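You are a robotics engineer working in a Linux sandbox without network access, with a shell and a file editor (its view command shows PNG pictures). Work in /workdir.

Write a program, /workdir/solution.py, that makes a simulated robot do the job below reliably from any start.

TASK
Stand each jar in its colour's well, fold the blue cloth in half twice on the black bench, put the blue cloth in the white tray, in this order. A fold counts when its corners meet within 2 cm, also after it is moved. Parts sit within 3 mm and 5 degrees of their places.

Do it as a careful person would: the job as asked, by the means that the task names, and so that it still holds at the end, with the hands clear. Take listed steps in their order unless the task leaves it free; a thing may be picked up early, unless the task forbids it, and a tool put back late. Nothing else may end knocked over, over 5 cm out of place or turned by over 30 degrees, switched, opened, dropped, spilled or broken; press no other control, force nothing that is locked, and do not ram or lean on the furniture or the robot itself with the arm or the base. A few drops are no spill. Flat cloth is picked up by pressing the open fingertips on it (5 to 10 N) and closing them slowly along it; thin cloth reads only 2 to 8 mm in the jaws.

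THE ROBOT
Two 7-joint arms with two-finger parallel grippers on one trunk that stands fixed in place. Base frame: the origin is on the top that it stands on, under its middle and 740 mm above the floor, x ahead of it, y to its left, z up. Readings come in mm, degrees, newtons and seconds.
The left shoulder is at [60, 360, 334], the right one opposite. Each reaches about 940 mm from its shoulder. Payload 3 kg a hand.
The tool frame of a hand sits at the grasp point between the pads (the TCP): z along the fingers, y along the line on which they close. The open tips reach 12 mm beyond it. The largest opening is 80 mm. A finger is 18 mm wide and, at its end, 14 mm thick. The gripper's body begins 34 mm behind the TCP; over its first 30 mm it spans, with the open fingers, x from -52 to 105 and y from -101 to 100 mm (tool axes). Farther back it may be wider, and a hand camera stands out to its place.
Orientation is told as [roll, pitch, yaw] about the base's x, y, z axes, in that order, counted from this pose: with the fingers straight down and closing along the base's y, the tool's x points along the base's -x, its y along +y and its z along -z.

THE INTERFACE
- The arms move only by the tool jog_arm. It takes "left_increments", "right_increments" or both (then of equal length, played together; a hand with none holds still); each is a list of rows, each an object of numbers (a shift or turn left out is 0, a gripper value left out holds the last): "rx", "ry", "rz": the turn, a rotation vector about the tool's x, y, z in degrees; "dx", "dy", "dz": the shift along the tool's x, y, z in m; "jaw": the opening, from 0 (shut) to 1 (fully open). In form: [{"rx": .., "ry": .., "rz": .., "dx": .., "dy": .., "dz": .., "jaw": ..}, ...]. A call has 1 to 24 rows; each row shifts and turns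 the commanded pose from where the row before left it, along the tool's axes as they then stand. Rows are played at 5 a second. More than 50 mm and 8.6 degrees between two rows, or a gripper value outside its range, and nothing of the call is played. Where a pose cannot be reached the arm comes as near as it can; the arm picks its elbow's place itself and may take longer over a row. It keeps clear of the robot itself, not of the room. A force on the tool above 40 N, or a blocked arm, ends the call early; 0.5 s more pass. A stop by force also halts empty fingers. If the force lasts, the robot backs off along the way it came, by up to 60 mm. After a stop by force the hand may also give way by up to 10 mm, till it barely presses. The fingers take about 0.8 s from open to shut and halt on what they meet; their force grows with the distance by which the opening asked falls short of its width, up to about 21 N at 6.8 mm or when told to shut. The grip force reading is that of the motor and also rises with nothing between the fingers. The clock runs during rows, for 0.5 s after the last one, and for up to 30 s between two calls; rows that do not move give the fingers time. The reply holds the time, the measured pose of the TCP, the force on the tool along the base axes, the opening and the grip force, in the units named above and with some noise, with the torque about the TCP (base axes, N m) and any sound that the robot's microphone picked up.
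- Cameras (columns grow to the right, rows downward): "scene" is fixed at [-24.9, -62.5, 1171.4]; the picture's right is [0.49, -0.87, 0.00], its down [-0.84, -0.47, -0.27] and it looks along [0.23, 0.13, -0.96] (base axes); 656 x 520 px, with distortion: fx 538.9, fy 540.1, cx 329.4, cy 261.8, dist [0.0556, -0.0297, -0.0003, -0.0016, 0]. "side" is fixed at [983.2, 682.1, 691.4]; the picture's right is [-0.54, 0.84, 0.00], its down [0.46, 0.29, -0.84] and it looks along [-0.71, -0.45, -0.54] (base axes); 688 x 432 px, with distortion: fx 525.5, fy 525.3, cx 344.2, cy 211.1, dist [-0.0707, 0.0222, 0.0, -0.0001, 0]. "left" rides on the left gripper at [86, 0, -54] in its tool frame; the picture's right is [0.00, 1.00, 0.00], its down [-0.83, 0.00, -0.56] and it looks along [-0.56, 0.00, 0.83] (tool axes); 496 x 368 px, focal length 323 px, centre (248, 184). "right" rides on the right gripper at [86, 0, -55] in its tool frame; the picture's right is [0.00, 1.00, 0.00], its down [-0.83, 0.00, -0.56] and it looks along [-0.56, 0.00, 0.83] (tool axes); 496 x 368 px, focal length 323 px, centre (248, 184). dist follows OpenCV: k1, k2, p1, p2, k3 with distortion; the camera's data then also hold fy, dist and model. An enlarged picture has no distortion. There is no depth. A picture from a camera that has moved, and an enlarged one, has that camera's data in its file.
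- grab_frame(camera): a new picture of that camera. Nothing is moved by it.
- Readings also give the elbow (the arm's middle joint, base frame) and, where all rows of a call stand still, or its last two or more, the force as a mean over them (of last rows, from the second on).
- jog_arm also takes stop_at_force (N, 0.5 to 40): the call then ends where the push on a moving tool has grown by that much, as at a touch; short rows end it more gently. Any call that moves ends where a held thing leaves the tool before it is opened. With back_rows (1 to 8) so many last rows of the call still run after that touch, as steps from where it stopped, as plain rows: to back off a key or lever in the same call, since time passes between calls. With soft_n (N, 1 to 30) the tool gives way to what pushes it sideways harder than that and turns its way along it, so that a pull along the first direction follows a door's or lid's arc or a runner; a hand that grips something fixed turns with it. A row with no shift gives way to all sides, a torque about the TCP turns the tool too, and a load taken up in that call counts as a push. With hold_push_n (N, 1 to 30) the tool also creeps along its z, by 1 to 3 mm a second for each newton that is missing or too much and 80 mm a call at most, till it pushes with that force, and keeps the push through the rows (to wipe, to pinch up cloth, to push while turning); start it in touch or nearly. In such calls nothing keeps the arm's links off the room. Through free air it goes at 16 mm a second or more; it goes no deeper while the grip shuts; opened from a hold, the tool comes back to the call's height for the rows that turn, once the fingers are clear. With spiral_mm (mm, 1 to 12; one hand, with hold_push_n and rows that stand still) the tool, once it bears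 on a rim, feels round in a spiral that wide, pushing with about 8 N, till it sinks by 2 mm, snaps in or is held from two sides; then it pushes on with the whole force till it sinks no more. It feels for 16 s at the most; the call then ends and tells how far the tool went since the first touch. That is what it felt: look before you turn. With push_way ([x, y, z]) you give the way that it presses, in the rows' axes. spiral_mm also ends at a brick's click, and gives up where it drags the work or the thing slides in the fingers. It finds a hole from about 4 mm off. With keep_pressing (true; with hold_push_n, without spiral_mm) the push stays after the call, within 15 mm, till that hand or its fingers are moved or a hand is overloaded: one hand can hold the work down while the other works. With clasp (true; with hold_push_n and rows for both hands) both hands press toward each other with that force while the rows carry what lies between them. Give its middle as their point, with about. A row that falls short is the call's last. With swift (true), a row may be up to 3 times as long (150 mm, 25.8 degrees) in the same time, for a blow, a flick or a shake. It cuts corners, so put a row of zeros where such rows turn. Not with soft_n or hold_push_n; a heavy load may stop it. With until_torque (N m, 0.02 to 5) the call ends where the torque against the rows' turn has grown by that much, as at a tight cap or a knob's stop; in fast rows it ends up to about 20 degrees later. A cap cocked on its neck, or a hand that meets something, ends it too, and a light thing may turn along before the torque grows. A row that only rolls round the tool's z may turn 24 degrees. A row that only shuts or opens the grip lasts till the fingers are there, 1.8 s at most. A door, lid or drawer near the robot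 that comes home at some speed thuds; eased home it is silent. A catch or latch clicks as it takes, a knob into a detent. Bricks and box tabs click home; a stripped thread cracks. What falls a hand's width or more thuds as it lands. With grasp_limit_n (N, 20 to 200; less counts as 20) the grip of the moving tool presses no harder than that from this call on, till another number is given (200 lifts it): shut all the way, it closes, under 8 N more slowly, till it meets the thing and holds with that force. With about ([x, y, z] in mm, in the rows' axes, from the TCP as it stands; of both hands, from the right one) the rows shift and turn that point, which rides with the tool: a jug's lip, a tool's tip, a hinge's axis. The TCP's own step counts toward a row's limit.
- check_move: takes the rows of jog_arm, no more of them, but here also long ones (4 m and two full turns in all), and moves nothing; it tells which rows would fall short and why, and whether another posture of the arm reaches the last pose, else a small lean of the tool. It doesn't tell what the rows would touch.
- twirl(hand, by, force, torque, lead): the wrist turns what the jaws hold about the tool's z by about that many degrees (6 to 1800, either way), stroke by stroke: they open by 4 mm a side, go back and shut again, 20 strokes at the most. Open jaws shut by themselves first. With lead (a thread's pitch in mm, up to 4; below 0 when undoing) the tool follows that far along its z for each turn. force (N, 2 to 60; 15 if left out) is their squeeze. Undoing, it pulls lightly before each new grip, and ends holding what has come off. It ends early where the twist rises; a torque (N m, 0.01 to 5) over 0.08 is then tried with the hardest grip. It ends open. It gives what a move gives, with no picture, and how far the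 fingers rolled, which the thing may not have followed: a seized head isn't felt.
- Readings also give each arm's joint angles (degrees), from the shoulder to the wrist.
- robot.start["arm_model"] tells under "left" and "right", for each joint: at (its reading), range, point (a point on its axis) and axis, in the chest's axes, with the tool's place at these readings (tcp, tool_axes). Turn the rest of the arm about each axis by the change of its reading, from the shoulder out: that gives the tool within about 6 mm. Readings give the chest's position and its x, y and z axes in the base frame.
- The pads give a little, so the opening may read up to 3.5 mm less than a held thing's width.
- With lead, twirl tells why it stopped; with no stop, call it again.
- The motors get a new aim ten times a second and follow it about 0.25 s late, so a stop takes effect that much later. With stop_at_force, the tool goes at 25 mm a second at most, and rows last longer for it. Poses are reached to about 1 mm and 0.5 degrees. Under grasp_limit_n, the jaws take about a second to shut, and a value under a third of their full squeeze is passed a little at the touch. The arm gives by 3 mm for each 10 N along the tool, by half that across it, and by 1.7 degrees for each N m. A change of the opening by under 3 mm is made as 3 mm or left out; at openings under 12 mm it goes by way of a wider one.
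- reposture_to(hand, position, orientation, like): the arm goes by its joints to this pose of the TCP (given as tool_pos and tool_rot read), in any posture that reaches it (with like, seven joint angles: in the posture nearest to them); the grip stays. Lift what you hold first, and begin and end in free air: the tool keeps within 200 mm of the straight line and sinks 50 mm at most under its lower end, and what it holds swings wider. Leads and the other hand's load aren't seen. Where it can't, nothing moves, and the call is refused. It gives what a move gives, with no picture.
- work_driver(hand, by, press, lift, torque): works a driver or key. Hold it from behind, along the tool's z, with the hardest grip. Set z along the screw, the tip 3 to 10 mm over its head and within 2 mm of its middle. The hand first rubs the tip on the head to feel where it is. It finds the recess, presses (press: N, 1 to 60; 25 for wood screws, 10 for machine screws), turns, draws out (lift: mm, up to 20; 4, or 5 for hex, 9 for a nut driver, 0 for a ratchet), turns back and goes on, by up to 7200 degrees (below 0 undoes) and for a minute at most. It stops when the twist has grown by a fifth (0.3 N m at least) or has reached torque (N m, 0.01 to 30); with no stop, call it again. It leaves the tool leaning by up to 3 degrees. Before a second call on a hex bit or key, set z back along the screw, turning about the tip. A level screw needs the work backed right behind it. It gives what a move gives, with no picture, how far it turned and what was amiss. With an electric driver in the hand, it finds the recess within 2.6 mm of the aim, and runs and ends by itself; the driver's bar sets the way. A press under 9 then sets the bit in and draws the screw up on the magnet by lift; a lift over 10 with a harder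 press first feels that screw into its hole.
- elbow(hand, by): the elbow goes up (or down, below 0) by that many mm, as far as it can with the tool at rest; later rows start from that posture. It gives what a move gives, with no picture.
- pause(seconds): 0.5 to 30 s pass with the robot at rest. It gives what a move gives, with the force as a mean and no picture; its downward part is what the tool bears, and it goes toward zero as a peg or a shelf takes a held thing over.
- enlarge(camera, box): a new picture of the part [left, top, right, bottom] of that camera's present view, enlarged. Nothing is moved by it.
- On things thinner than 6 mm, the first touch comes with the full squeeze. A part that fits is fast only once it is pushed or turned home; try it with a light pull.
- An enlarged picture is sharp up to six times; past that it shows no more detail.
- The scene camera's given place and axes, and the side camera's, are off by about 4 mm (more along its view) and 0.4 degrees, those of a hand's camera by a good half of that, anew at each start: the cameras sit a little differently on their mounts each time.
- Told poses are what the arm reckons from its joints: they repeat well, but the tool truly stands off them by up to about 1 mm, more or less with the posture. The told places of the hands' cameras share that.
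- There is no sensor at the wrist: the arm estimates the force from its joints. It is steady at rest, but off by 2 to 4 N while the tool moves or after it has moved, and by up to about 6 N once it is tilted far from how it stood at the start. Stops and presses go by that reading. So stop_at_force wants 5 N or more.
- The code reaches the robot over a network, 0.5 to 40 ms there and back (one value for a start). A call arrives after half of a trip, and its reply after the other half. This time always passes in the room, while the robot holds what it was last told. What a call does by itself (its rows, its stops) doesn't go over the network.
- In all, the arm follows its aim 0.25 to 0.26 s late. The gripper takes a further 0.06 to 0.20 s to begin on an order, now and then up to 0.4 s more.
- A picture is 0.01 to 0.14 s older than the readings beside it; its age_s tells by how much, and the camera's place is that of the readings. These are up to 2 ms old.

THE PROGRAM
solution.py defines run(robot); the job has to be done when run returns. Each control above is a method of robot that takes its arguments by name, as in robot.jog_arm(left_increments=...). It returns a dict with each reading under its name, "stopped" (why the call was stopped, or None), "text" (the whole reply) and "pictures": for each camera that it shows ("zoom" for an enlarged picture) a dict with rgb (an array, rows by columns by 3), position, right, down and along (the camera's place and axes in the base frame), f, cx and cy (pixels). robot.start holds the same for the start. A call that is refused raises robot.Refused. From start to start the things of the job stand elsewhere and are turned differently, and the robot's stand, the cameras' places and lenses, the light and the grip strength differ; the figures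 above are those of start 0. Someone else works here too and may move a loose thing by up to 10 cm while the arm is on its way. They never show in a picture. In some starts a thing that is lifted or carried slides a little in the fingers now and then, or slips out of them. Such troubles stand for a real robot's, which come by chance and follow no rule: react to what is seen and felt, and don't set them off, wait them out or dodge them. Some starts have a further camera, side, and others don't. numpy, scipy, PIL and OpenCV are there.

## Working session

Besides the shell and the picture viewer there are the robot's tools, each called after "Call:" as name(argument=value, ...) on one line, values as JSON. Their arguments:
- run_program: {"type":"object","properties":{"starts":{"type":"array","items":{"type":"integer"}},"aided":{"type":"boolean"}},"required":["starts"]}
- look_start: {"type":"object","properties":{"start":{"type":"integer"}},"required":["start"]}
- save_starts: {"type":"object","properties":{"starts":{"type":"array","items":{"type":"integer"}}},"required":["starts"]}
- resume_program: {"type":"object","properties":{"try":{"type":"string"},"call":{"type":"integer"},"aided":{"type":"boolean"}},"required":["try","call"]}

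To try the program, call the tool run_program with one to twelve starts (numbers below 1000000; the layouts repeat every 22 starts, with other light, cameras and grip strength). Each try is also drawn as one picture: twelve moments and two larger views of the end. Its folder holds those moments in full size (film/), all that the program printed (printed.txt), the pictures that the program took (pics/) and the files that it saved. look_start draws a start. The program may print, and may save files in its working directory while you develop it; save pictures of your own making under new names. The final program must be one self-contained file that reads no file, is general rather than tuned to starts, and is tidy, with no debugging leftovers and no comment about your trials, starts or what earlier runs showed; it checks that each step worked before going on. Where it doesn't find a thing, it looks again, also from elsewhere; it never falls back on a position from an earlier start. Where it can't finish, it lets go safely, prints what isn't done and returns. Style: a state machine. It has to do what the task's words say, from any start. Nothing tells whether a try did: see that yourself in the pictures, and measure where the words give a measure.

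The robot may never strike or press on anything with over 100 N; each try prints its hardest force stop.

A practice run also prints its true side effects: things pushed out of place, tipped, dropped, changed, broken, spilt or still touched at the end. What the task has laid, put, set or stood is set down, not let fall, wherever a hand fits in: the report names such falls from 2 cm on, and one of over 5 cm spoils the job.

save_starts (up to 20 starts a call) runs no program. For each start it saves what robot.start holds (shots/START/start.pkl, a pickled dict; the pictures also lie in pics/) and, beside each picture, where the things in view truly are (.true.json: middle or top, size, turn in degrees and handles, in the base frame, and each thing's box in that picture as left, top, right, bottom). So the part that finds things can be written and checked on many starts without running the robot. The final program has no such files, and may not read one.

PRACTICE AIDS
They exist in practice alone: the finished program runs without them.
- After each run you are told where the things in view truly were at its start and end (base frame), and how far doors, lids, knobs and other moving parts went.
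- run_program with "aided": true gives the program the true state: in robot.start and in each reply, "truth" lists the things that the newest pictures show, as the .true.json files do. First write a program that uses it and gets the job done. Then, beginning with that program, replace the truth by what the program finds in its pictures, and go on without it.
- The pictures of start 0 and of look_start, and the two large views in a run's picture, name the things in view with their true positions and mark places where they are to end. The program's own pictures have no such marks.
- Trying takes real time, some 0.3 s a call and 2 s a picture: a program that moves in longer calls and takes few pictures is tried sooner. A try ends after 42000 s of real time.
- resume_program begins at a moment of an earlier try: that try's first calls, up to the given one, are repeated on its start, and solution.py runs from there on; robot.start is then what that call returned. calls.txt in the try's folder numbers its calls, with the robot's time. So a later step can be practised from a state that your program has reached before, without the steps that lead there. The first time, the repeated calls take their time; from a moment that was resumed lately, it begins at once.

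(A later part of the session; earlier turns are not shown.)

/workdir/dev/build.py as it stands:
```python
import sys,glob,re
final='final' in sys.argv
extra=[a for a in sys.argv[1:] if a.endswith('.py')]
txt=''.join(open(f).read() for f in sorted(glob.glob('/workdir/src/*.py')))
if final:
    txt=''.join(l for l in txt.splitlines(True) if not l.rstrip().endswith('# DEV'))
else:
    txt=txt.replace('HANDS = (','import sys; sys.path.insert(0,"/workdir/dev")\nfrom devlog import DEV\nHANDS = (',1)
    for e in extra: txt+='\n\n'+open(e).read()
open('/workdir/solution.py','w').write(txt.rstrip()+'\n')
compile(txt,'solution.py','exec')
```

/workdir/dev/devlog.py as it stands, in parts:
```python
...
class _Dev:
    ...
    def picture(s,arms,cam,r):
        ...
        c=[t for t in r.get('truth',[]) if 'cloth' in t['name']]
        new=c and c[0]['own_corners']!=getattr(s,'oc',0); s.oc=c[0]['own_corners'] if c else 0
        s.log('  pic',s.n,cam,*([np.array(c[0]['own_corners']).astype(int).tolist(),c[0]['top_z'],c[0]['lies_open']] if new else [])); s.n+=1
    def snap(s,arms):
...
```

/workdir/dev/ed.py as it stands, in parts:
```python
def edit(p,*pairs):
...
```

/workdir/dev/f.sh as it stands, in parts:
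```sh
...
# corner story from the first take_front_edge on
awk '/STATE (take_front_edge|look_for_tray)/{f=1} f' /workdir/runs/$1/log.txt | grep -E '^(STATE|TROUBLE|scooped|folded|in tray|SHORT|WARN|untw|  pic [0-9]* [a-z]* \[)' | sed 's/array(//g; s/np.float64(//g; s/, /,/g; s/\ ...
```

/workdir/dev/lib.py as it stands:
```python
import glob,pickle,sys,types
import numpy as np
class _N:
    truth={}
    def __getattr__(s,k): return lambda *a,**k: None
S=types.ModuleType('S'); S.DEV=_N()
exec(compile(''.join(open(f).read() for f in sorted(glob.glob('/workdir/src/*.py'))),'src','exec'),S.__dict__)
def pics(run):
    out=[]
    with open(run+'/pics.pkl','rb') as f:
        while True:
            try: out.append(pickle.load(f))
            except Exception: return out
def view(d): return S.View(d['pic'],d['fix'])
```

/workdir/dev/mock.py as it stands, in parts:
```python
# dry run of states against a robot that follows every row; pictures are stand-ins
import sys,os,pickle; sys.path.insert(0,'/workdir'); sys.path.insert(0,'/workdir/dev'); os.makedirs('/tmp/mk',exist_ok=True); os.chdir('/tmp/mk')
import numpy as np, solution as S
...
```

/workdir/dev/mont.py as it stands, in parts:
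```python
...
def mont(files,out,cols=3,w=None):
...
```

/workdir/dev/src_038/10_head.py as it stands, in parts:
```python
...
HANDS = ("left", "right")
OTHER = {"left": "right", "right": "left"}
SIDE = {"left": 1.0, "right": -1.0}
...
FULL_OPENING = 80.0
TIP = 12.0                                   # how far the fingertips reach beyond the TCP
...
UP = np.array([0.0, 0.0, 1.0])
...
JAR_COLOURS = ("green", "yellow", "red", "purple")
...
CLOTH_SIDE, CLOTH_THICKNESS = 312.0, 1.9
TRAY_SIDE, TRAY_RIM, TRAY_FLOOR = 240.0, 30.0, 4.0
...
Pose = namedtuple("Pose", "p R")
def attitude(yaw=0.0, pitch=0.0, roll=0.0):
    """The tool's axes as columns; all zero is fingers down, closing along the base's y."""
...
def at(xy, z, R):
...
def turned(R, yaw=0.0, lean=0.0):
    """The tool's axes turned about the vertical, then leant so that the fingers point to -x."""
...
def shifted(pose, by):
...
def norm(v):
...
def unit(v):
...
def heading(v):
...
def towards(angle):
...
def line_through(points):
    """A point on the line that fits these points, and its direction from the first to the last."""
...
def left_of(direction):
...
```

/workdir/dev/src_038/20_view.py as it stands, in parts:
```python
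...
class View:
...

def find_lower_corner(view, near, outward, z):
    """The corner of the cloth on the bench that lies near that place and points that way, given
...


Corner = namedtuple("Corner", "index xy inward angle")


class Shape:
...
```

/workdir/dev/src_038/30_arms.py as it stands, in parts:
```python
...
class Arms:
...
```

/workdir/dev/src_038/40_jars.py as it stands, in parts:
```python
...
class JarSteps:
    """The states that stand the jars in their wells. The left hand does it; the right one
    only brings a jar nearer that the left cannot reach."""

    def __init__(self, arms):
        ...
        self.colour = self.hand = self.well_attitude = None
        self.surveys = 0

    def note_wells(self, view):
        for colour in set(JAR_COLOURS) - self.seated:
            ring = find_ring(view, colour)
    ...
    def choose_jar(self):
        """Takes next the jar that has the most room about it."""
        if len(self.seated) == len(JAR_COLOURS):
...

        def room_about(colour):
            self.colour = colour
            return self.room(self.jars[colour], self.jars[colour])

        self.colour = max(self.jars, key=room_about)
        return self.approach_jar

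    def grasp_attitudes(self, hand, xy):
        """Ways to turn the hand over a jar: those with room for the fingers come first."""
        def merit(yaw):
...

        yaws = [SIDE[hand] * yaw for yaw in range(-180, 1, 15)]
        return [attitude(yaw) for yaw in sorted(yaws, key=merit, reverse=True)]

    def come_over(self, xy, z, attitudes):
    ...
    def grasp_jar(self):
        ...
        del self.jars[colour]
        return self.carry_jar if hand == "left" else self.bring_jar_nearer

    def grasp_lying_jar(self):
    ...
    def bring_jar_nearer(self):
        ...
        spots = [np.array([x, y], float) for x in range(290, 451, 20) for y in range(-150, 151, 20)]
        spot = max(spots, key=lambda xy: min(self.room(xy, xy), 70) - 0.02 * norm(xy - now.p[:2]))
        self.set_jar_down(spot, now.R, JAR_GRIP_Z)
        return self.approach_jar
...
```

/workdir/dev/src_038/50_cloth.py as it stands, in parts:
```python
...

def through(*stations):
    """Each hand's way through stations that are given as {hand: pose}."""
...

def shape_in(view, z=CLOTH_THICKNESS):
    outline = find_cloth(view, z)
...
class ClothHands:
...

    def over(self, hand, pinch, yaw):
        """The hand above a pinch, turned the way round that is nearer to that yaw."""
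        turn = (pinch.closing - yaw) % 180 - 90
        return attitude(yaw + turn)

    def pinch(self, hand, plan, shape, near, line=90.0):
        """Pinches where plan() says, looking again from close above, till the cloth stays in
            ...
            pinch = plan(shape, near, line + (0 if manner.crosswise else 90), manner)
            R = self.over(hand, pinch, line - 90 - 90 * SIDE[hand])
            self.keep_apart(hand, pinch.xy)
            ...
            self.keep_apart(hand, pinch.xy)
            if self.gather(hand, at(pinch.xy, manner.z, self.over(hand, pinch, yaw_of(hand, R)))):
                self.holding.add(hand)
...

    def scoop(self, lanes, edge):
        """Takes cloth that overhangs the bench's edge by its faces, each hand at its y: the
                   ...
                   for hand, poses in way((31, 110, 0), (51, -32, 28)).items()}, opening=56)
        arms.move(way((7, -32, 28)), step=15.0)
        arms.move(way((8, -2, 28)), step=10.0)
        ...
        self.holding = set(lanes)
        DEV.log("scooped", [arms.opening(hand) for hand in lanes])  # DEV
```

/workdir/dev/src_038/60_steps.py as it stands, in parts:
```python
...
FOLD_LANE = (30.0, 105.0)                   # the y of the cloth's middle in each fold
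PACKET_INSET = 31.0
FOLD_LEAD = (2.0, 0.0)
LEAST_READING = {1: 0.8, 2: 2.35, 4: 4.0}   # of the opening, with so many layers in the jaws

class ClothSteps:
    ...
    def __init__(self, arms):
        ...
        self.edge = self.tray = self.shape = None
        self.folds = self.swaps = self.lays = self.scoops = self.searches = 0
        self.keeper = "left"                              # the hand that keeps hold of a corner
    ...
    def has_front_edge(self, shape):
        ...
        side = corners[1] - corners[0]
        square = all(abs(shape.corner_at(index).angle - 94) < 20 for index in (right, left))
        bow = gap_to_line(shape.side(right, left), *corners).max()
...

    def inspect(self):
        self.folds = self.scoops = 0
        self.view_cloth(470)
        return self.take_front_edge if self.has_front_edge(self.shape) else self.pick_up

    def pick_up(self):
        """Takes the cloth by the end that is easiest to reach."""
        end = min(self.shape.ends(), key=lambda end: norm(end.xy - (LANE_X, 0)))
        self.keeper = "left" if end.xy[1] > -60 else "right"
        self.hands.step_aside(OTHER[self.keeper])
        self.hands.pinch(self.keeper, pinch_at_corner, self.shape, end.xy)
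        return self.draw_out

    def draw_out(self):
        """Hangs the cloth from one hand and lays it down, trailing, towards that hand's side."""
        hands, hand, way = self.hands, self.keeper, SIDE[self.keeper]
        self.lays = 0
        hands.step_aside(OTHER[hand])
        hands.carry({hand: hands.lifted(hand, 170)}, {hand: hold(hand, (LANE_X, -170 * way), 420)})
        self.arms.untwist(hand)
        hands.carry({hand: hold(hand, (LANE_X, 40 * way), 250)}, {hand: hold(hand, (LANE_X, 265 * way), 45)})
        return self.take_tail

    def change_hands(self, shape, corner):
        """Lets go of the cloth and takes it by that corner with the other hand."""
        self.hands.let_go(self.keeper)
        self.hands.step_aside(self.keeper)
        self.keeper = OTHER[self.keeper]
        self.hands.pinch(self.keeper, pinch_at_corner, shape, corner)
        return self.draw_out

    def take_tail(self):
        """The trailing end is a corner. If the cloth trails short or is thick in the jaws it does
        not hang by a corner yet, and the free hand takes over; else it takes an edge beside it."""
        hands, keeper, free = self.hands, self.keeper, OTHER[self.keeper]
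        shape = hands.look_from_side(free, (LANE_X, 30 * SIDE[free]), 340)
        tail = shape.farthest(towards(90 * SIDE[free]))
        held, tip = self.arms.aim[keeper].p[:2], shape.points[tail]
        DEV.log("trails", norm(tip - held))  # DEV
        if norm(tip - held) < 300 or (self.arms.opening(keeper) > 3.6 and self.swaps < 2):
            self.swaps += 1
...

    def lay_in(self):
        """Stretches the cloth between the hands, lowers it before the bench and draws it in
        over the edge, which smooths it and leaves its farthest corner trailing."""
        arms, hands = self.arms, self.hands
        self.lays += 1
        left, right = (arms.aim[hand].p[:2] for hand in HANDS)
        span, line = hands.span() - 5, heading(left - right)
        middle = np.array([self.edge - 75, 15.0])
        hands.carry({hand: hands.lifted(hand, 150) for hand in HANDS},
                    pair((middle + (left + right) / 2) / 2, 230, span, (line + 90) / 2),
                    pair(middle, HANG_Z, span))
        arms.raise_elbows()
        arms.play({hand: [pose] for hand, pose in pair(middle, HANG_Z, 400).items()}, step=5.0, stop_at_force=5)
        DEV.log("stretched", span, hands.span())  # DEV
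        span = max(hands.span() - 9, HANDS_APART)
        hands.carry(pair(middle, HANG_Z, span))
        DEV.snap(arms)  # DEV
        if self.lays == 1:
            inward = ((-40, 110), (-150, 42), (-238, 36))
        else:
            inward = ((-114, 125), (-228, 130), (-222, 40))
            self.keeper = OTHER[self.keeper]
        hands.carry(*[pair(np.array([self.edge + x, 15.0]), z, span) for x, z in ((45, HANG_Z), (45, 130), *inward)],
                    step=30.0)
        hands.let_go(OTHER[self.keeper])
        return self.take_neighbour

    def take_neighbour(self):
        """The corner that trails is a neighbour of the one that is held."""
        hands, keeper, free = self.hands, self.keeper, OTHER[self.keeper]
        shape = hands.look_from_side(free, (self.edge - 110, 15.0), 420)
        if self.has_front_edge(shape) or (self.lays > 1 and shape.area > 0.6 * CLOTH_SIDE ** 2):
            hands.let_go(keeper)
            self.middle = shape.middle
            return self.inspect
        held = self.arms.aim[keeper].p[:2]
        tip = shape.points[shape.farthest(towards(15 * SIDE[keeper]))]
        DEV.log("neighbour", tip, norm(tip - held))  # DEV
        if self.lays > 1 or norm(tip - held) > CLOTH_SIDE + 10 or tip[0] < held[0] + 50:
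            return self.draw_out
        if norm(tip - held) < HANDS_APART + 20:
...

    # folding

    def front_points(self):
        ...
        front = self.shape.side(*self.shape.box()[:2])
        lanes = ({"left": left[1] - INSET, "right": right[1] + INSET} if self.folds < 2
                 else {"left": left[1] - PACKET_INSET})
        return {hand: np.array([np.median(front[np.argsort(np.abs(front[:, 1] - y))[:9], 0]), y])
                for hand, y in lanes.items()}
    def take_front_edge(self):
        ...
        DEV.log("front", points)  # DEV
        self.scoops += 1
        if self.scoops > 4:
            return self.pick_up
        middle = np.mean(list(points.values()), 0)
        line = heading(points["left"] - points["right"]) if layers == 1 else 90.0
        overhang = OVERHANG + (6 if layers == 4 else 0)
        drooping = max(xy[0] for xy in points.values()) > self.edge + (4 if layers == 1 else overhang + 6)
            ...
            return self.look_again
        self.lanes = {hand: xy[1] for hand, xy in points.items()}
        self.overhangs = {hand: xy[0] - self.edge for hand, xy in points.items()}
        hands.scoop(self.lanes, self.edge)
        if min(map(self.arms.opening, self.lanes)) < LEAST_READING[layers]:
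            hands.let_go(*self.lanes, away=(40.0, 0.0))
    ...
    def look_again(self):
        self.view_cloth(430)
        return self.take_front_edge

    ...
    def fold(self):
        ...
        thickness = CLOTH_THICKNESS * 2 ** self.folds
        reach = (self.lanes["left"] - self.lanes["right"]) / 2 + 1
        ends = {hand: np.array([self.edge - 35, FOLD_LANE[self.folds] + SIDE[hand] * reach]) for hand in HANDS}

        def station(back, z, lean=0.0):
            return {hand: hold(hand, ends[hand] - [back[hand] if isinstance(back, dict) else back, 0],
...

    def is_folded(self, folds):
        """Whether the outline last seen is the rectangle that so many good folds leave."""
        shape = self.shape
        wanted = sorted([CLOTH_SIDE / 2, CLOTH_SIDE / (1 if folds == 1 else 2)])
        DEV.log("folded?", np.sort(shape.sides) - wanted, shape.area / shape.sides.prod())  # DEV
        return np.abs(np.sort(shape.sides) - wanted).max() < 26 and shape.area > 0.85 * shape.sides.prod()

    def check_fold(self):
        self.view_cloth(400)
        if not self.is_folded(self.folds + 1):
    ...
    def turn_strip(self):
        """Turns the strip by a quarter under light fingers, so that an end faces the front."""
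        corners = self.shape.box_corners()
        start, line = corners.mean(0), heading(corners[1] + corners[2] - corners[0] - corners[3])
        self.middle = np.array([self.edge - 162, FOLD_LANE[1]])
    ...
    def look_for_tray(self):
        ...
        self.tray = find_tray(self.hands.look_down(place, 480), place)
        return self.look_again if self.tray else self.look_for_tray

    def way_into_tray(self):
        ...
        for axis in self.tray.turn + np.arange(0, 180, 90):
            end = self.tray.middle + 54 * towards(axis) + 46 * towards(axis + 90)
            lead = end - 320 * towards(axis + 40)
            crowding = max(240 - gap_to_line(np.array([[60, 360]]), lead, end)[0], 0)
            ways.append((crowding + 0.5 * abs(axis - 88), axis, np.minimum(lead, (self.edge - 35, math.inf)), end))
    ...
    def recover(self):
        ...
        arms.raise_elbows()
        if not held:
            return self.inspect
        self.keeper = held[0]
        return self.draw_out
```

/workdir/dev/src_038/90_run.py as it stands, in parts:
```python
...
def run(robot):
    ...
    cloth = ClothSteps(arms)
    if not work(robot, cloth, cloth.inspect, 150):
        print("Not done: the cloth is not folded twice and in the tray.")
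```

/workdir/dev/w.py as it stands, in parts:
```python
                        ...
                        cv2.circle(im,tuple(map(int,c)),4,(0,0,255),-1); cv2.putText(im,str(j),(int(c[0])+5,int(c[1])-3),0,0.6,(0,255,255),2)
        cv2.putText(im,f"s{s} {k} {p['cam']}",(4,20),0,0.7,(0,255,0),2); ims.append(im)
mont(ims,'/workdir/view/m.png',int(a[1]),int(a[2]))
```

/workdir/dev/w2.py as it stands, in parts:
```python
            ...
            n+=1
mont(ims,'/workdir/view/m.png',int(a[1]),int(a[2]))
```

```bash
cd /workdir; python3 - <<'EOF'
import sys; sys.path.insert(0,'/workdir/dev')
import cv2,re,glob,numpy as np
from lib import *; from mont import mont
ims=[]
for s,ks in ((7,(42,43,44,45,46,47,48,49)),(1,(49,50,51,52,53,54,55,56))):
    P=pics(f'/workdir/runs/038_start{s}')
    for k in ks:
        p=P[k]; im=p['pic']['rgb'][...,::-1].copy(); v=view(p)
        t=[t for t in p['truth'] if 'cloth' in t['name']][0]; C=np.array(t['own_corners'])
        for j,q in enumerate(v.project(C)):
            if abs(q).max()<2000: cv2.circle(im,tuple(map(int,q)),2,(0,0,255),-1); cv2.putText(im,str(j),(int(q[0])+5,int(q[1])-3),0,0.5,(0,255,255),1)
        cv2.putText(im,f"s{s} {k} {p['cam']}",(4,20),0,0.7,(0,255,0),2); ims.append(im)
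mont(ims,'/workdir/view/m.png',4,470)
EOF
for s in 7 1; do awk '/STATE take_front_edge/{f=1} /STATE turn_strip/{exit} f' runs/038_start$s/log.txt | grep -E '^(front|lower|aimed|  pic [0-9]* [a-z]* \[)' | sed 's/array(//g; s/np.float64(//g; s/, /,/g; s/\(\.[0-9]\)[0-9]*/\1/g' | cut -c1-130; grep -B2 -m1 'STATE take_front' runs/038_start$s/log.txt | head -1 | cut -c1-120; done
```

```text
front {'left': [489.8,201.4]),'right': [526.9,-81.1])}
  pic 43 left [[407,186,103],[505,172,14],[504,-133,1],[407,-113,101]] 112.0 0.5
lower {'left': [512. ,172.8]),'right': [ 503.9,-136.9])}
  pic 45 left [[469,174,64],[505,172,14],[509,-136,1],[461,-125,62]] 71.0 0.5
lower {'left': [509.6,172.1]),'right': [ 509.2,-139.9])}
aimed {'left': [509.6,159.6]),'right': [ 509.2,-127.4])} {'left': 20.0),'right': 20.0)}
  pic 47 left [[500,173,31],[505,170,11],[518,-140,1],[499,-127,29]] 36.0 0.5
  pic 48 left [[509,175,4],[507,172,2],[518,-140,1],[507,-128,14]] 14.0 0.5
view 528.9163719418965 87 [[529, -96], [487, 216], [266, 178], [246, -154]]
front {'left': [459.3,177.3]),'right': [ 492.7,-111.1])}
  pic 50 left [[518,176,1],[407,170,102],[408,-125,107],[507,-138,1]] 107.0 0.5
lower {'left': [515.7,178.4]),'right': [ 504.4,-136.7])}
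  pic 52 left [[518,176,1],[472,161,62],[464,-132,68],[508,-138,1]] 68.0 0.5
lower {'left': [516.9,178.1]),'right': [ 507.1,-138.1])}
aimed {'left': [516.9,166.2]),'right': [ 507.1,-126.2])} {'left': 20.0),'right': 20.0)}
  pic 54 left [[517,176,1],[506,160,29],[500,-133,34],[511,-139,1]] 34.0 0.5
  pic 55 left [[517,176,1],[510,168,12],[509,-132,7],[512,-139,1]] 17.0 0.5
view 529.0310788120331 68 [[494, -126], [459, 192], [260, 160], [275, -141]]
```

View /workdir/view/m.png

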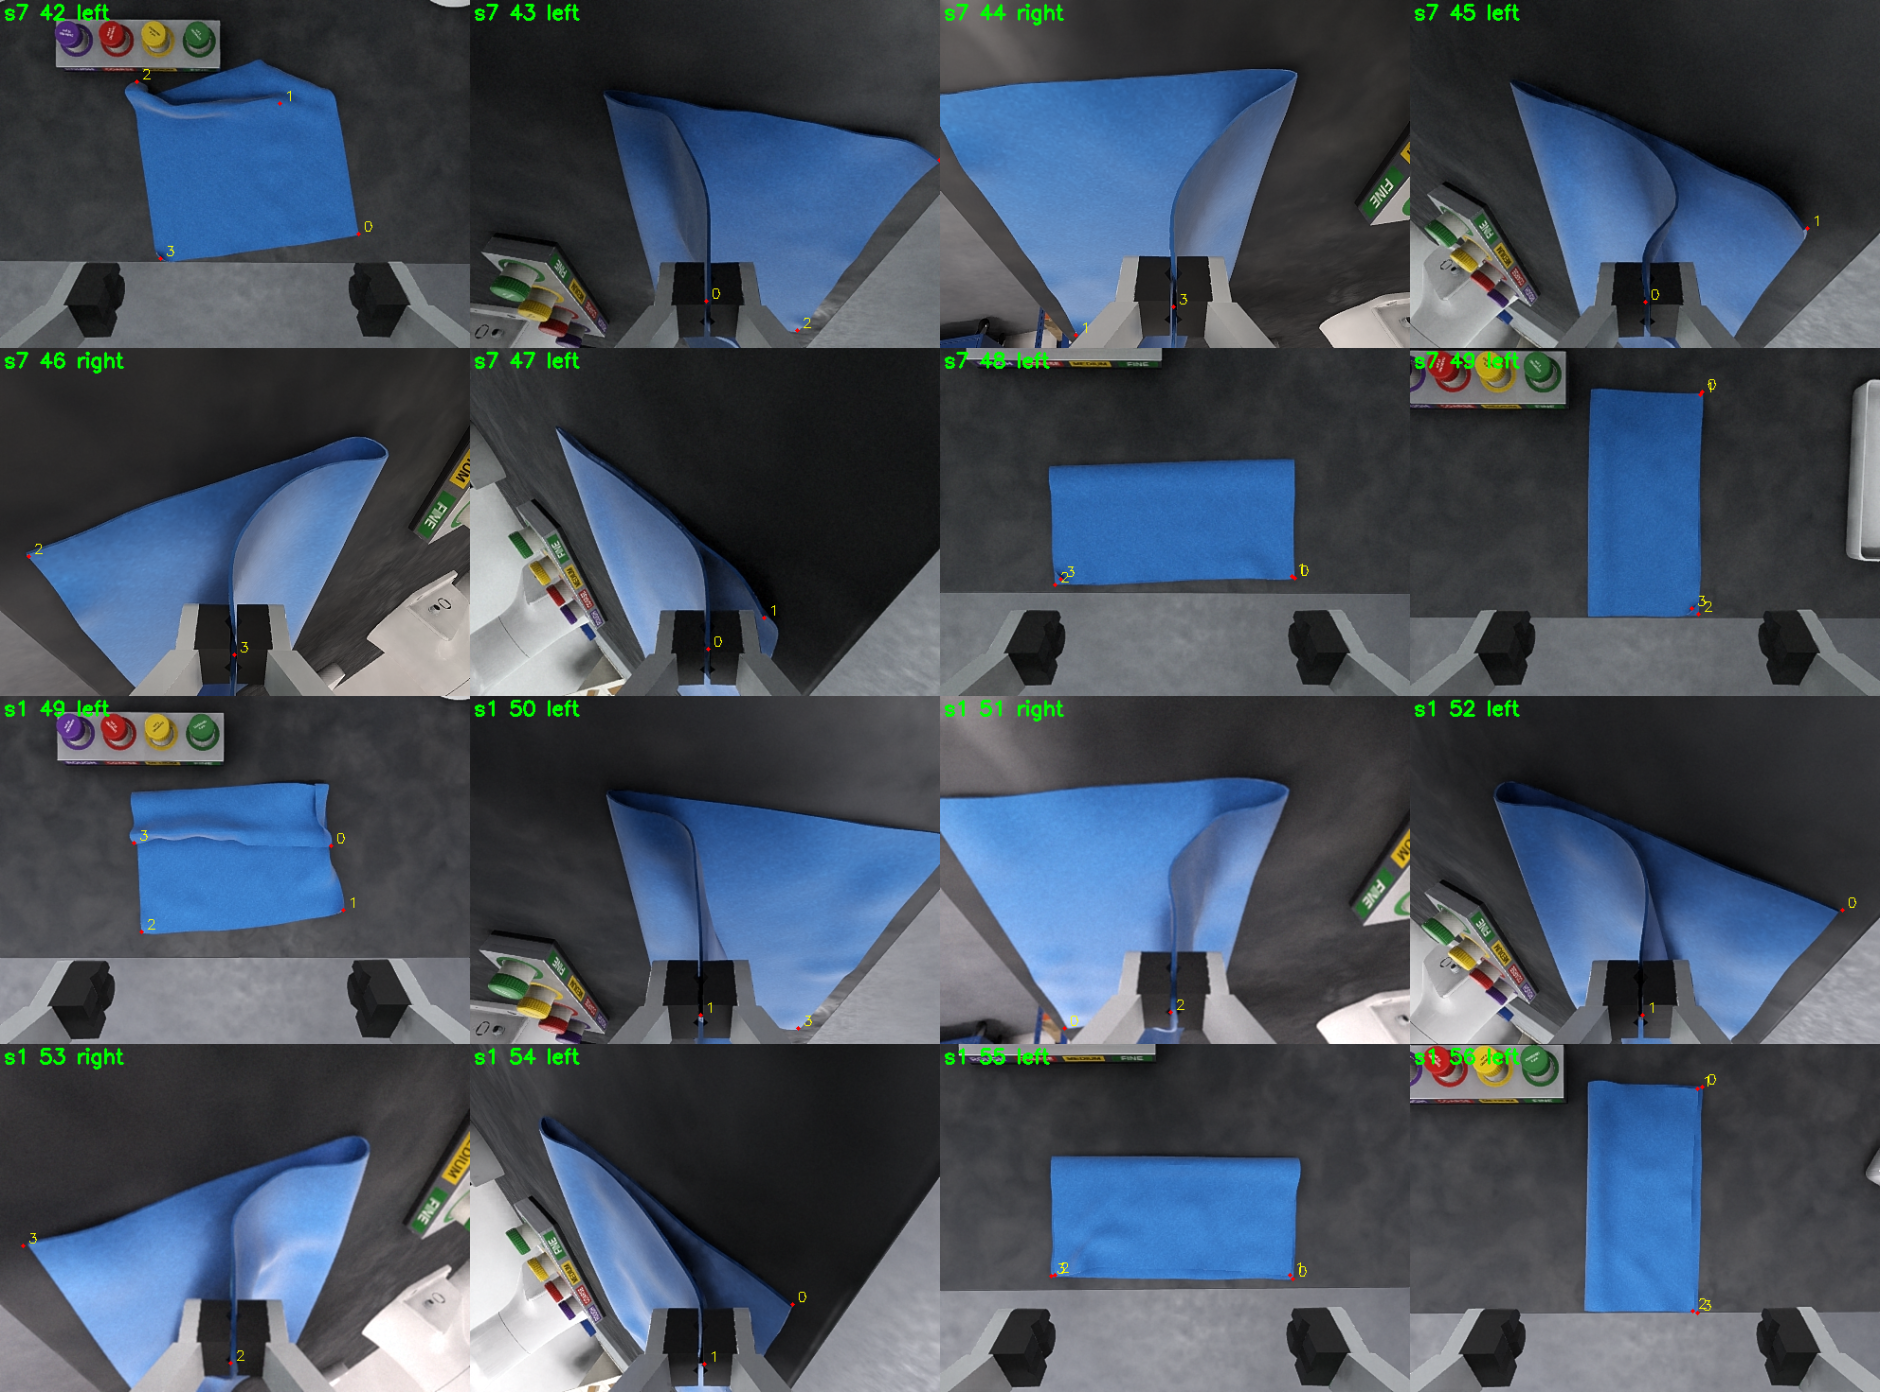

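```bash
cd /workdir; python3 dev/build.py; mkdir -p /tmp/mk; cd /tmp/mk; python3 - <<'EOF'
import sys; sys.path.insert(0,'/workdir/dev'); sys.path.insert(0,'/workdir')
import numpy as np, solution as S
from lib import *
for s,k in ((6,44),(6,45),(7,42),(1,49),(9,39),(10,37),(11,38),(4,50)):
    p=pics(f'/workdir/runs/038_start{s}')[k]; sh=S.shape_in(S.View(p['pic'],p['fix'])); b=sh.box(); C=sh.box_corners()
    t=[t for t in p['truth'] if 'cloth' in t['name']][0]
    print(s,k,[round(sh.corner_at(i).angle) for i in b[:2]],[round(S.norm(sh.points[i]-c),1) for i,c in zip(b[:2],C)],C[:2].round().tolist(),np.array(t['own_corners']).astype(int).tolist())
EOF
```

```text
6 44 [112, 99] [8.6, 4.2] [[499.0, -82.0], [399.0, 219.0]] [[309, -133, 36], [280, 142, 2], [395, 217, 1], [485, -74, 17]]
6 45 [118, 100] [10.7, 4.4] [[498.0, -80.0], [399.0, 222.0]] [[306, -135, 11], [280, 142, 2], [395, 217, 1], [485, -74, 17]]
7 42 [113, 96] [7.7, 3.6] [[529.0, -96.0], [487.0, 216.0]] [[485, 216, 1], [285, 93, 8], [250, -127, 1], [520, -87, 13]]
1 49 [98, 104] [4.4, 9.0] [[494.0, -126.0], [459.0, 192.0]] [[358, 158, 25], [452, 177, 23], [490, -124, 1], [354, -136, 1]]
9 39 [98, 96] [1.6, 3.4] [[528.0, -177.0], [547.0, 137.0]] [[552, 137, -10], [528, -176, 3], [286, -163, 3], [316, 148, 4]]
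10 37 [101, 101] [4.1, 4.0] [[508.0, -83.0], [430.0, 225.0]] [[427, 221, 6], [384, 148, 7], [299, -143, 1], [504, -81, 1]]
11 38 [98, 101] [2.7, 4.3] [[458.0, -148.0], [483.0, 164.0]] [[477, 163, 1], [349, 138, 2], [328, -115, 2], [459, -147, 1]]
4 50 [99, 100] [3.9, 2.4] [[328.0, -207.0], [480.0, 67.0]] [[478, 67, 1], [315, 173, 1], [363, -119, 5], [329, -206, 5]]
```

```bash
cd /workdir; python3 - <<'EOF'
import sys; sys.path.insert(0,'dev')
from ed import edit
# ---- jars
edit('40_jars.py',
('''        self.surveys = 0

''','''        self.surveys = 0
        self.tries = dict.fromkeys(JAR_COLOURS, 0)

'''),
('''        """Takes next the jar that has the most room about it."""''','''        """Of the jars that were tried least, takes next the one with the most room about it."""'''),
('''        def room_about(colour):
            self.colour = colour
            return self.room(self.jars[colour], self.jars[colour])

        self.colour = max(self.jars, key=room_about)
''','''        def merit(colour):
            self.colour = colour
            return -self.tries[colour], self.room(self.jars[colour], self.jars[colour])

        self.colour = max(self.jars, key=merit)
        self.tries[self.colour] += 1
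'''),
('''        """Ways to turn the hand over a jar: those with room for the fingers come first."""''',
 '''        """Ways to turn the hand over a jar: those with room for the fingers come first. A lean
        is the last resort; it keeps the wrist off the other arm's shoulder."""'''),
('''        yaws = [SIDE[hand] * yaw for yaw in range(-180, 1, 15)]
        return [attitude(yaw) for yaw in sorted(yaws, key=merit, reverse=True)]
''','''        yaws = sorted((SIDE[hand] * yaw for yaw in range(-180, 1, 15)), key=merit, reverse=True)
        return [attitude(yaw, pitch) for pitch in (0, -14) for yaw in yaws]
'''),
('''        return self.carry_jar if hand == "left" else self.bring_jar_nearer
''','''        return self.carry_jar if hand == "left" and R[2, 2] < -0.99 else self.bring_jar_nearer
'''),
('''        spot = max(spots, key=lambda xy: min(self.room(xy, xy), 70) - 0.02 * norm(xy - now.p[:2]))
''','''        spot = max(spots, key=lambda xy: min(self.room(xy, xy + 60 * now.R[:2, 0]), 70) - 0.02 * norm(xy - now.p[:2]))
'''),
('''    only brings a jar nearer that the left cannot reach."""''','''    only brings a jar nearer that the left cannot reach."""'''),
)
# ---- view
edit('20_view.py',
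('''Corner = namedtuple("Corner", "index xy inward angle")
''','''def find_side(view, near, way, z):
    """The y of the cloth's side that lies near that place and faces that way, or None."""
    outlines = [view.on_level(o, z)[:, :2] for o in view.outlines("blue", 40)]
    back, out = ((np.vstack([np.zeros((0, 2)), *outlines]) - near) * [-1, way]).T
    strips = [out[(np.floor(back / 6) == k) & (np.abs(out) < 18)] for k in range(5)]
    reaches = [strip.max() for strip in strips if len(strip)]
    return near[1] + way * float(np.median(reaches)) if len(reaches) > 3 else None


Corner = namedtuple("Corner", "index xy inward angle")
'''))
# ---- hands
edit('50_cloth.py',
(('    def scoop(self, lanes, edge):','        arms.move(way((7, -32, 28)), step=15.0)'),'''    def scoop(self, sides, inset, edge, layers):
        """Takes cloth that overhangs the bench's edge by its faces, each hand so far inside the
        y of its side: the lower finger comes in beneath it and rises just clear of the bench.
        Returns the y of each hand."""
        arms = self.arms
        lanes = {hand: y - SIDE[hand] * inset for hand, y in sides.items()}

        def way(*stops):
            return {hand: [hold(hand, (edge + out, y), z, 90, SCOOP_LEAN,
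                                np.clip(17 - 0.08 * SIDE[hand] * y, 8, 22), low) for out, z, low in stops]
                    for hand, y in lanes.items()}

        arms.move({hand: [self.lifted(hand), *poses] for hand, poses in way((31, 110, 0)).items()}, opening=56)
        for hand, y in sides.items():
            seen = find_side(arms.look(hand), np.array([edge, y]), SIDE[hand], CLOTH_THICKNESS * layers)
            DEV.log("side", hand, y, seen)  # DEV
            if seen is not None:
                lanes[hand] = seen - SIDE[hand] * inset
        arms.move(way((51, -32, 28)))
'''),
('''        DEV.log("scooped", [arms.opening(hand) for hand in lanes])  # DEV
''','''        DEV.log("scooped", [arms.opening(hand) for hand in lanes])  # DEV
        return lanes
'''))
EOF
cat dev/ed.py; sed -n '/def scoop/,$p' src/50_cloth.py
```

```text
def edit(p,*pairs):
    p='/workdir/src/'+p; s=open(p).read()
    for old,new in pairs:
        if isinstance(old,tuple):
            a=s.index(old[0]); b=s.index(old[1],a) if old[1] else len(s); s=s[:a]+new+s[b:]
        else:
            assert old in s,old
            s=s.replace(old,new,1)
    open(p,'w').write(s)
    def scoop(self, sides, inset, edge, layers):
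        """Takes cloth that overhangs the bench's edge by its faces, each hand so far inside the
        y of its side: the lower finger comes in beneath it and rises just clear of the bench.
        Returns the y of each hand."""
        arms = self.arms
        lanes = {hand: y - SIDE[hand] * inset for hand, y in sides.items()}

        def way(*stops):
            return {hand: [hold(hand, (edge + out, y), z, 90, SCOOP_LEAN,
                                np.clip(17 - 0.08 * SIDE[hand] * y, 8, 22), low) for out, z, low in stops]
                    for hand, y in lanes.items()}

        arms.move({hand: [self.lifted(hand), *poses] for hand, poses in way((31, 110, 0)).items()}, opening=56)
        for hand, y in sides.items():
            seen = find_side(arms.look(hand), np.array([edge, y]), SIDE[hand], CLOTH_THICKNESS * layers)
            DEV.log("side", hand, y, seen)  # DEV
            if seen is not None:
                lanes[hand] = seen - SIDE[hand] * inset
        arms.move(way((51, -32, 28)))
        arms.move(way((7, -32, 28)), step=15.0)
        arms.move(way((8, -2, 28)), step=10.0)
        arms.grip(28, *lanes)
        arms.move(way((7, 2, 14)), step=12.0)
        arms.grip(0, *lanes)
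        self.holding = set(lanes)
        DEV.log("scooped", [arms.opening(hand) for hand in lanes])  # DEV
        return lanes
```

```bash
cd /workdir; python3 - <<'EOF'
import sys; sys.path.insert(0,'dev')
from ed import edit
edit('20_view.py',
('def find_side(view, near, way, z):','def find_side(view, near, way):'),
('''faces that way, or None."""
    outlines = [view.on_level(o, z)[:, :2] for o in view.outlines("blue", 40)]
    back, out = ((np.vstack([np.zeros((0, 2)), *outlines]) - near) * [-1, way]).T
''','''faces that way, or None."""
    back, out = ((cloth_borders(view, CLOTH_THICKNESS / 2) - near) * [-1, way]).T
'''),
('''    outlines = [view.on_level(o, z)[:, :2] for o in view.outlines("blue", 40)]
    points = (np.vstack([np.zeros((0, 2)), *outlines]) - near) * outward
''','''    points = (cloth_borders(view, z) - near) * outward
'''),
('''def find_lower_corner(''','''def cloth_borders(view, z):
    """All points of the borders of what is blue, carried onto that level."""
    return np.vstack([np.zeros((0, 2)), *(view.on_level(o, z)[:, :2] for o in view.outlines("blue", 40))])


def find_lower_corner('''))
edit('50_cloth.py',
(('    def scoop(self, sides','        def way(*stops)'),'''    def scoop(self, lanes, edge):
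        """Takes cloth that overhangs the bench's edge by its faces, each hand at about its y:
        the lower finger comes in beneath it and rises just clear of the bench. Returns the
        lanes as they were set by sight of the cloth's sides."""
        arms, lanes = self.arms, dict(lanes)

'''),
(('        for hand, y in sides.items():','        arms.move(way((51, -32, 28)))'),'''        for hand in lanes:
            side = find_side(arms.look(hand), np.array([edge, lanes[hand] + SIDE[hand] * INSET]), SIDE[hand])
            DEV.log("side", hand, lanes[hand] + SIDE[hand] * INSET, side)  # DEV
            if side is not None:
                lanes[hand] = side - SIDE[hand] * INSET
'''),
('''    def over(self, hand, pinch, yaw):
        """The hand above a pinch, turned the way round that is nearer to that yaw."""
        turn = (pinch.closing - yaw) % 180 - 90
        return attitude(yaw + turn)

''',''),
('R = self.over(hand, pinch, line - 90 - 90 * SIDE[hand])','R = closing_along(pinch.closing, line - 90 - 90 * SIDE[hand])'),
('self.over(hand, pinch, yaw_of(hand, R))','closing_along(pinch.closing, yaw_of(hand, R))'),
('''def through(*stations):''','''def closing_along(closing, yaw):
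    """Fingers down and closing along that heading, the way round that is nearer to that yaw."""
    return attitude(yaw + (closing - yaw) % 180 - 90)


def through(*stations):'''),
('''def shape_in(view''','''def tray_stop(tray, touch):
    """Where the left hand's open fingers stand in the tray to hold it against a pull on its
    wall at that place."""
    out = max((towards(tray.turn + angle) for angle in range(0, 360, 90)), key=lambda out: out @ (touch - tray.middle))
    poses = [at(tray.middle + (TRAY_SIDE / 2 - 27) * out + aside * left_of(out), TRAY_FLOOR + TIP,
                closing_along(heading(out) + 90, -90)) for aside in range(-50, 51, 10)]
    return min(poses, key=lambda pose: norm(pose.p[:2] - touch) - 9 * min(wrist_room("left", pose), 0))


def shape_in(view'''))
edit('60_steps.py',
('''PACKET_INSET = 31.0
FOLD_LEAD = (2.0, 0.0)
''','''FOLD_LEAD = (2.0, 0.0)                      # how far the upper half slips back as it is let go
'''),
('self.folds = self.swaps = self.lays = self.scoops = self.searches = 0','self.folds = self.swaps = self.lays = self.tries = self.searches = 0'),
('abs(shape.corner_at(index).angle - 94) < 20','80 < shape.corner_at(index).angle < 109'),
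(('    def inspect(self):','    def draw_out(self):'),'''    def inspect(self):
        """Sees how the cloth lies, at first and after any trouble."""
        self.view_cloth(470)
        self.tries += 1
        if self.folds == 1 and self.tries < 4 and self.is_folded(1):
            return self.turn_strip
        self.folds = 0
        if self.has_front_edge(self.shape):
            return self.take_front_edge
        against = outside_tray(self.tray, self.shape.points).min() < 8 and outside_tray(self.tray, self.middle) > 0
        return self.free_cloth if against else self.pick_up

    def free_cloth(self):
        """Cloth that lies against the tray may be caught on its wall, so the left hand holds the
        tray down while the right one draws the cloth away."""
        arms, hands = self.arms, self.hands
        touch = self.shape.points[outside_tray(self.tray, self.shape.points).argmin()]
        away, stop = unit((LANE_X, -150) - touch), tray_stop(self.tray, touch)
        self.keeper = "right"
        hands.step_aside("left")
        hands.pinch("right", pinch_at_corner, self.shape, self.shape.points[self.shape.farthest(away)])
        hands.carry({"right": hold("right", touch + 240 * away, 60)})
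        arms.go("left", at(stop.p, HOVER_Z + 30, stop.R), at(stop.p, 55, stop.R), opening=FULL_OPENING)
        arms.feel("left", shifted(stop, -5 * UP), 14)
        for out, z in ((470, 110), (230, 430)):
            caught = arms.feel("right", hold("right", touch + out * away, z), 24)
            DEV.snap(arms)  # DEV
            if not caught:
                break
            arms.go("right", hold("right", touch + 240 * away, 90))
        arms.rise(HOVER_Z, "left")
        return self.draw_out

    def pick_up(self):
        """Takes the cloth by the end that is easiest to reach."""
        def effort(end):
            cramped = min(wrist_room("left", at(end.xy + 30 * end.inward, TIP, attitude())), 0)
            return norm(end.xy - (LANE_X, 0)) - 9 * cramped

        end = min(self.shape.ends(), key=effort)
        self.keeper = "left" if end.xy[1] > -60 else "right"
        self.hands.step_aside(OTHER[self.keeper])
        self.hands.pinch(self.keeper, pinch_at_corner, self.shape, end.xy)
        return self.draw_out

'''),
('''        self.lays = 0
''','''        self.folds = self.lays = self.tries = 0
'''),
(('    def lay_in(self):','    # folding'),'''    def lay_in(self):
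        """Stretches the cloth between the hands, lowers it before the bench and draws it in
        over the edge, which smooths it and leaves its farthest corner trailing. A corner that
        was pinched for its other edge is twisted outward, lest its side fold under."""
        arms, hands = self.arms, self.hands
        self.lays += 1
        left, right = (arms.aim[hand].p[:2] for hand in HANDS)
        span, line = hands.span() - 5, heading(left - right)
        middle = np.array([self.edge - 75, 8.0])

        def station(xy, z, span, line=90.0):
            poses = pair(xy, z, span, line)
            if self.lays > 2:
                p, R = poses[self.keeper]
                poses[self.keeper] = Pose(p, turned(R, -135 * SIDE[self.keeper]))
            return poses

        hands.carry({hand: hands.lifted(hand, 150) for hand in HANDS},
                    station((middle + (left + right) / 2) / 2, 230, span, (line + 90) / 2),
                    station(middle, HANG_Z, span))
        arms.raise_elbows()
        arms.play(through(station(middle, HANG_Z, 400)), step=5.0, stop_at_force=5)
        DEV.log("stretched", span, hands.span())  # DEV
        span = max(hands.span() - 9, HANDS_APART)
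        hands.carry(station(middle, HANG_Z, span))
        DEV.snap(arms)  # DEV
        inward = ((-40, 110), (-150, 42), (-238, 36)) if self.lays == 1 else ((-114, 125), (-225, 130), (-256, 40))
        hands.carry(*[station(np.array([self.edge + x, middle[1]]), z, span)
                      for x, z in ((45, HANG_Z), (45, 130), *inward)], step=30.0)
        if self.lays > 1:
            self.keeper = OTHER[self.keeper]
        hands.let_go(OTHER[self.keeper])
        return self.take_neighbour

    def take_neighbour(self):
        """The corner that trails on the keeper's side is a neighbour of the one that is held."""
        hands, keeper, free = self.hands, self.keeper, OTHER[self.keeper]
        shape = hands.look_from_side(free, (self.edge - 110, 8.0), 420)
        if self.has_front_edge(shape):
            hands.let_go(keeper)
            self.middle = shape.middle
            return self.inspect
        held = self.arms.aim[keeper].p[:2]
        tip = shape.points[shape.farthest(towards((15 if self.lays == 1 else 40) * SIDE[keeper]))]
        DEV.log("neighbour", tip, norm(tip - held))  # DEV
        if self.lays > 4 or norm(tip - held) > CLOTH_SIDE + 10 or tip[0] < held[0] + 50:
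            return self.draw_out
        if norm(tip - held) < HANDS_APART + 8:
            return self.change_hands(shape, tip)
        hands.pinch(free, pinch_at_corner, shape, tip, heading(SIDE[keeper] * (held - tip)))
        return self.lay_in

'''),
('''        lanes = ({"left": left[1] - INSET, "right": right[1] + INSET} if self.folds < 2
                 else {"left": left[1] - PACKET_INSET})
''','''        lanes = {"left": left[1] - INSET}
        if self.folds < 2:
            lanes["right"] = right[1] + INSET
'''),
('''        self.scoops += 1
        if self.scoops > 4:
''','''        self.tries += 1
        if self.tries > 6:
'''),
('overhang = OVERHANG + (6 if layers == 4 else 0)','overhang = OVERHANG + (3 if layers == 4 else 0)'),
('''        self.lanes = {hand: xy[1] for hand, xy in points.items()}
''',''),
('        hands.scoop(self.lanes, self.edge)\n','        self.lanes = hands.scoop({hand: xy[1] for hand, xy in points.items()}, self.edge)\n'),
('''        reach = (self.lanes["left"] - self.lanes["right"]) / 2 + 1
''','''        reach = (self.lanes["left"] - self.lanes["right"]) / 2 + 1
        if self.folds == 0:
            reach = np.clip(CLOTH_SIDE / 2 - INSET, reach, reach + 4)
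'''),
(('    def is_folded(self, folds):','    def check_fold'),'''    def is_folded(self, folds):
        """Whether the outline last seen is the rectangle that so many good folds leave: corners
        that miss each other make it wider or longer."""
        wanted = np.array([CLOTH_SIDE / 2, CLOTH_SIDE / folds])
        extra = np.sort(self.shape.sides) - wanted
        DEV.log("folded?", extra, round(100 * self.shape.area / self.shape.sides.prod()))  # DEV
        return np.all((extra > -8) & (extra < 12 + wanted / 24)) and self.shape.area > 0.87 * self.shape.sides.prod()

'''),
('''        self.scoops = 0
        return self.turn_strip''','''        self.tries = 0
        return self.turn_strip'''),
(('        corners = self.shape.box_corners()\n        start, line','        self.view_cloth(430)\n        return self.take_front_edge if self.is_folded(1)'),'''        start = self.shape.middle
        line = (heading(line_through(self.shape.points)[1]) - 45) % 180 + 45
        self.middle = np.array([self.edge - 162, FOLD_LANE[1]])

        def way(share, z):
            now = line + share * (180 - line)
            return pair(start + share * (self.middle - start) - 16 * towards(now), z, HANDS_APART + 24, now)

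        self.hands.slide(way, 2, 70, legs=9)
'''),
('''        return self.look_again if self.tray else self.look_for_tray
''','''        if self.tray is None:
            return self.look_for_tray
        self.searches = 0
        return self.look_again if self.folds == 2 else self.inspect
'''),
('''            end = self.tray.middle + 54 * towards(axis) + 46 * towards(axis + 90)
            lead = end - 320 * towards(axis + 40)
''','''            end = self.tray.middle + 56 * towards(axis) + 60 * towards(axis + 90)
            lead = end - 330 * towards(axis + 43)
'''),
('''        if not held:
            return self.inspect
''','''        if not held:
            return self.inspect if self.tray else self.look_for_tray
'''))
edit('90_run.py',('cloth.inspect, 150','cloth.look_for_tray, 150'))
EOF
grep -n 'scoops\|PACKET_INSET\|self.over' src/*; python3 dev/build.py && python3 dev/mock.py && echo ok
python3 dev/cfg.py 038_start2 inspect 1 look_for_tray 0 350 150 45 && python3 dev/build.py dev/x6.py
```

```text
src/60_steps.py:23:        self.overhangs, self.lanes = {}, {}
src/60_steps.py:198:        """Slides the cloth's front edge out over the bench's and scoops it up. An edge that is
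src/60_steps.py:229:        self.overhangs = {hand: xy[0] - self.edge for hand, xy in points.items()}
src/60_steps.py:279:        short = {hand: out - FOLD_LEAD[self.folds] for hand, out in self.overhangs.items()}
ok
85.0 [['96', '85.0', 's', 'jog_arm']]
```

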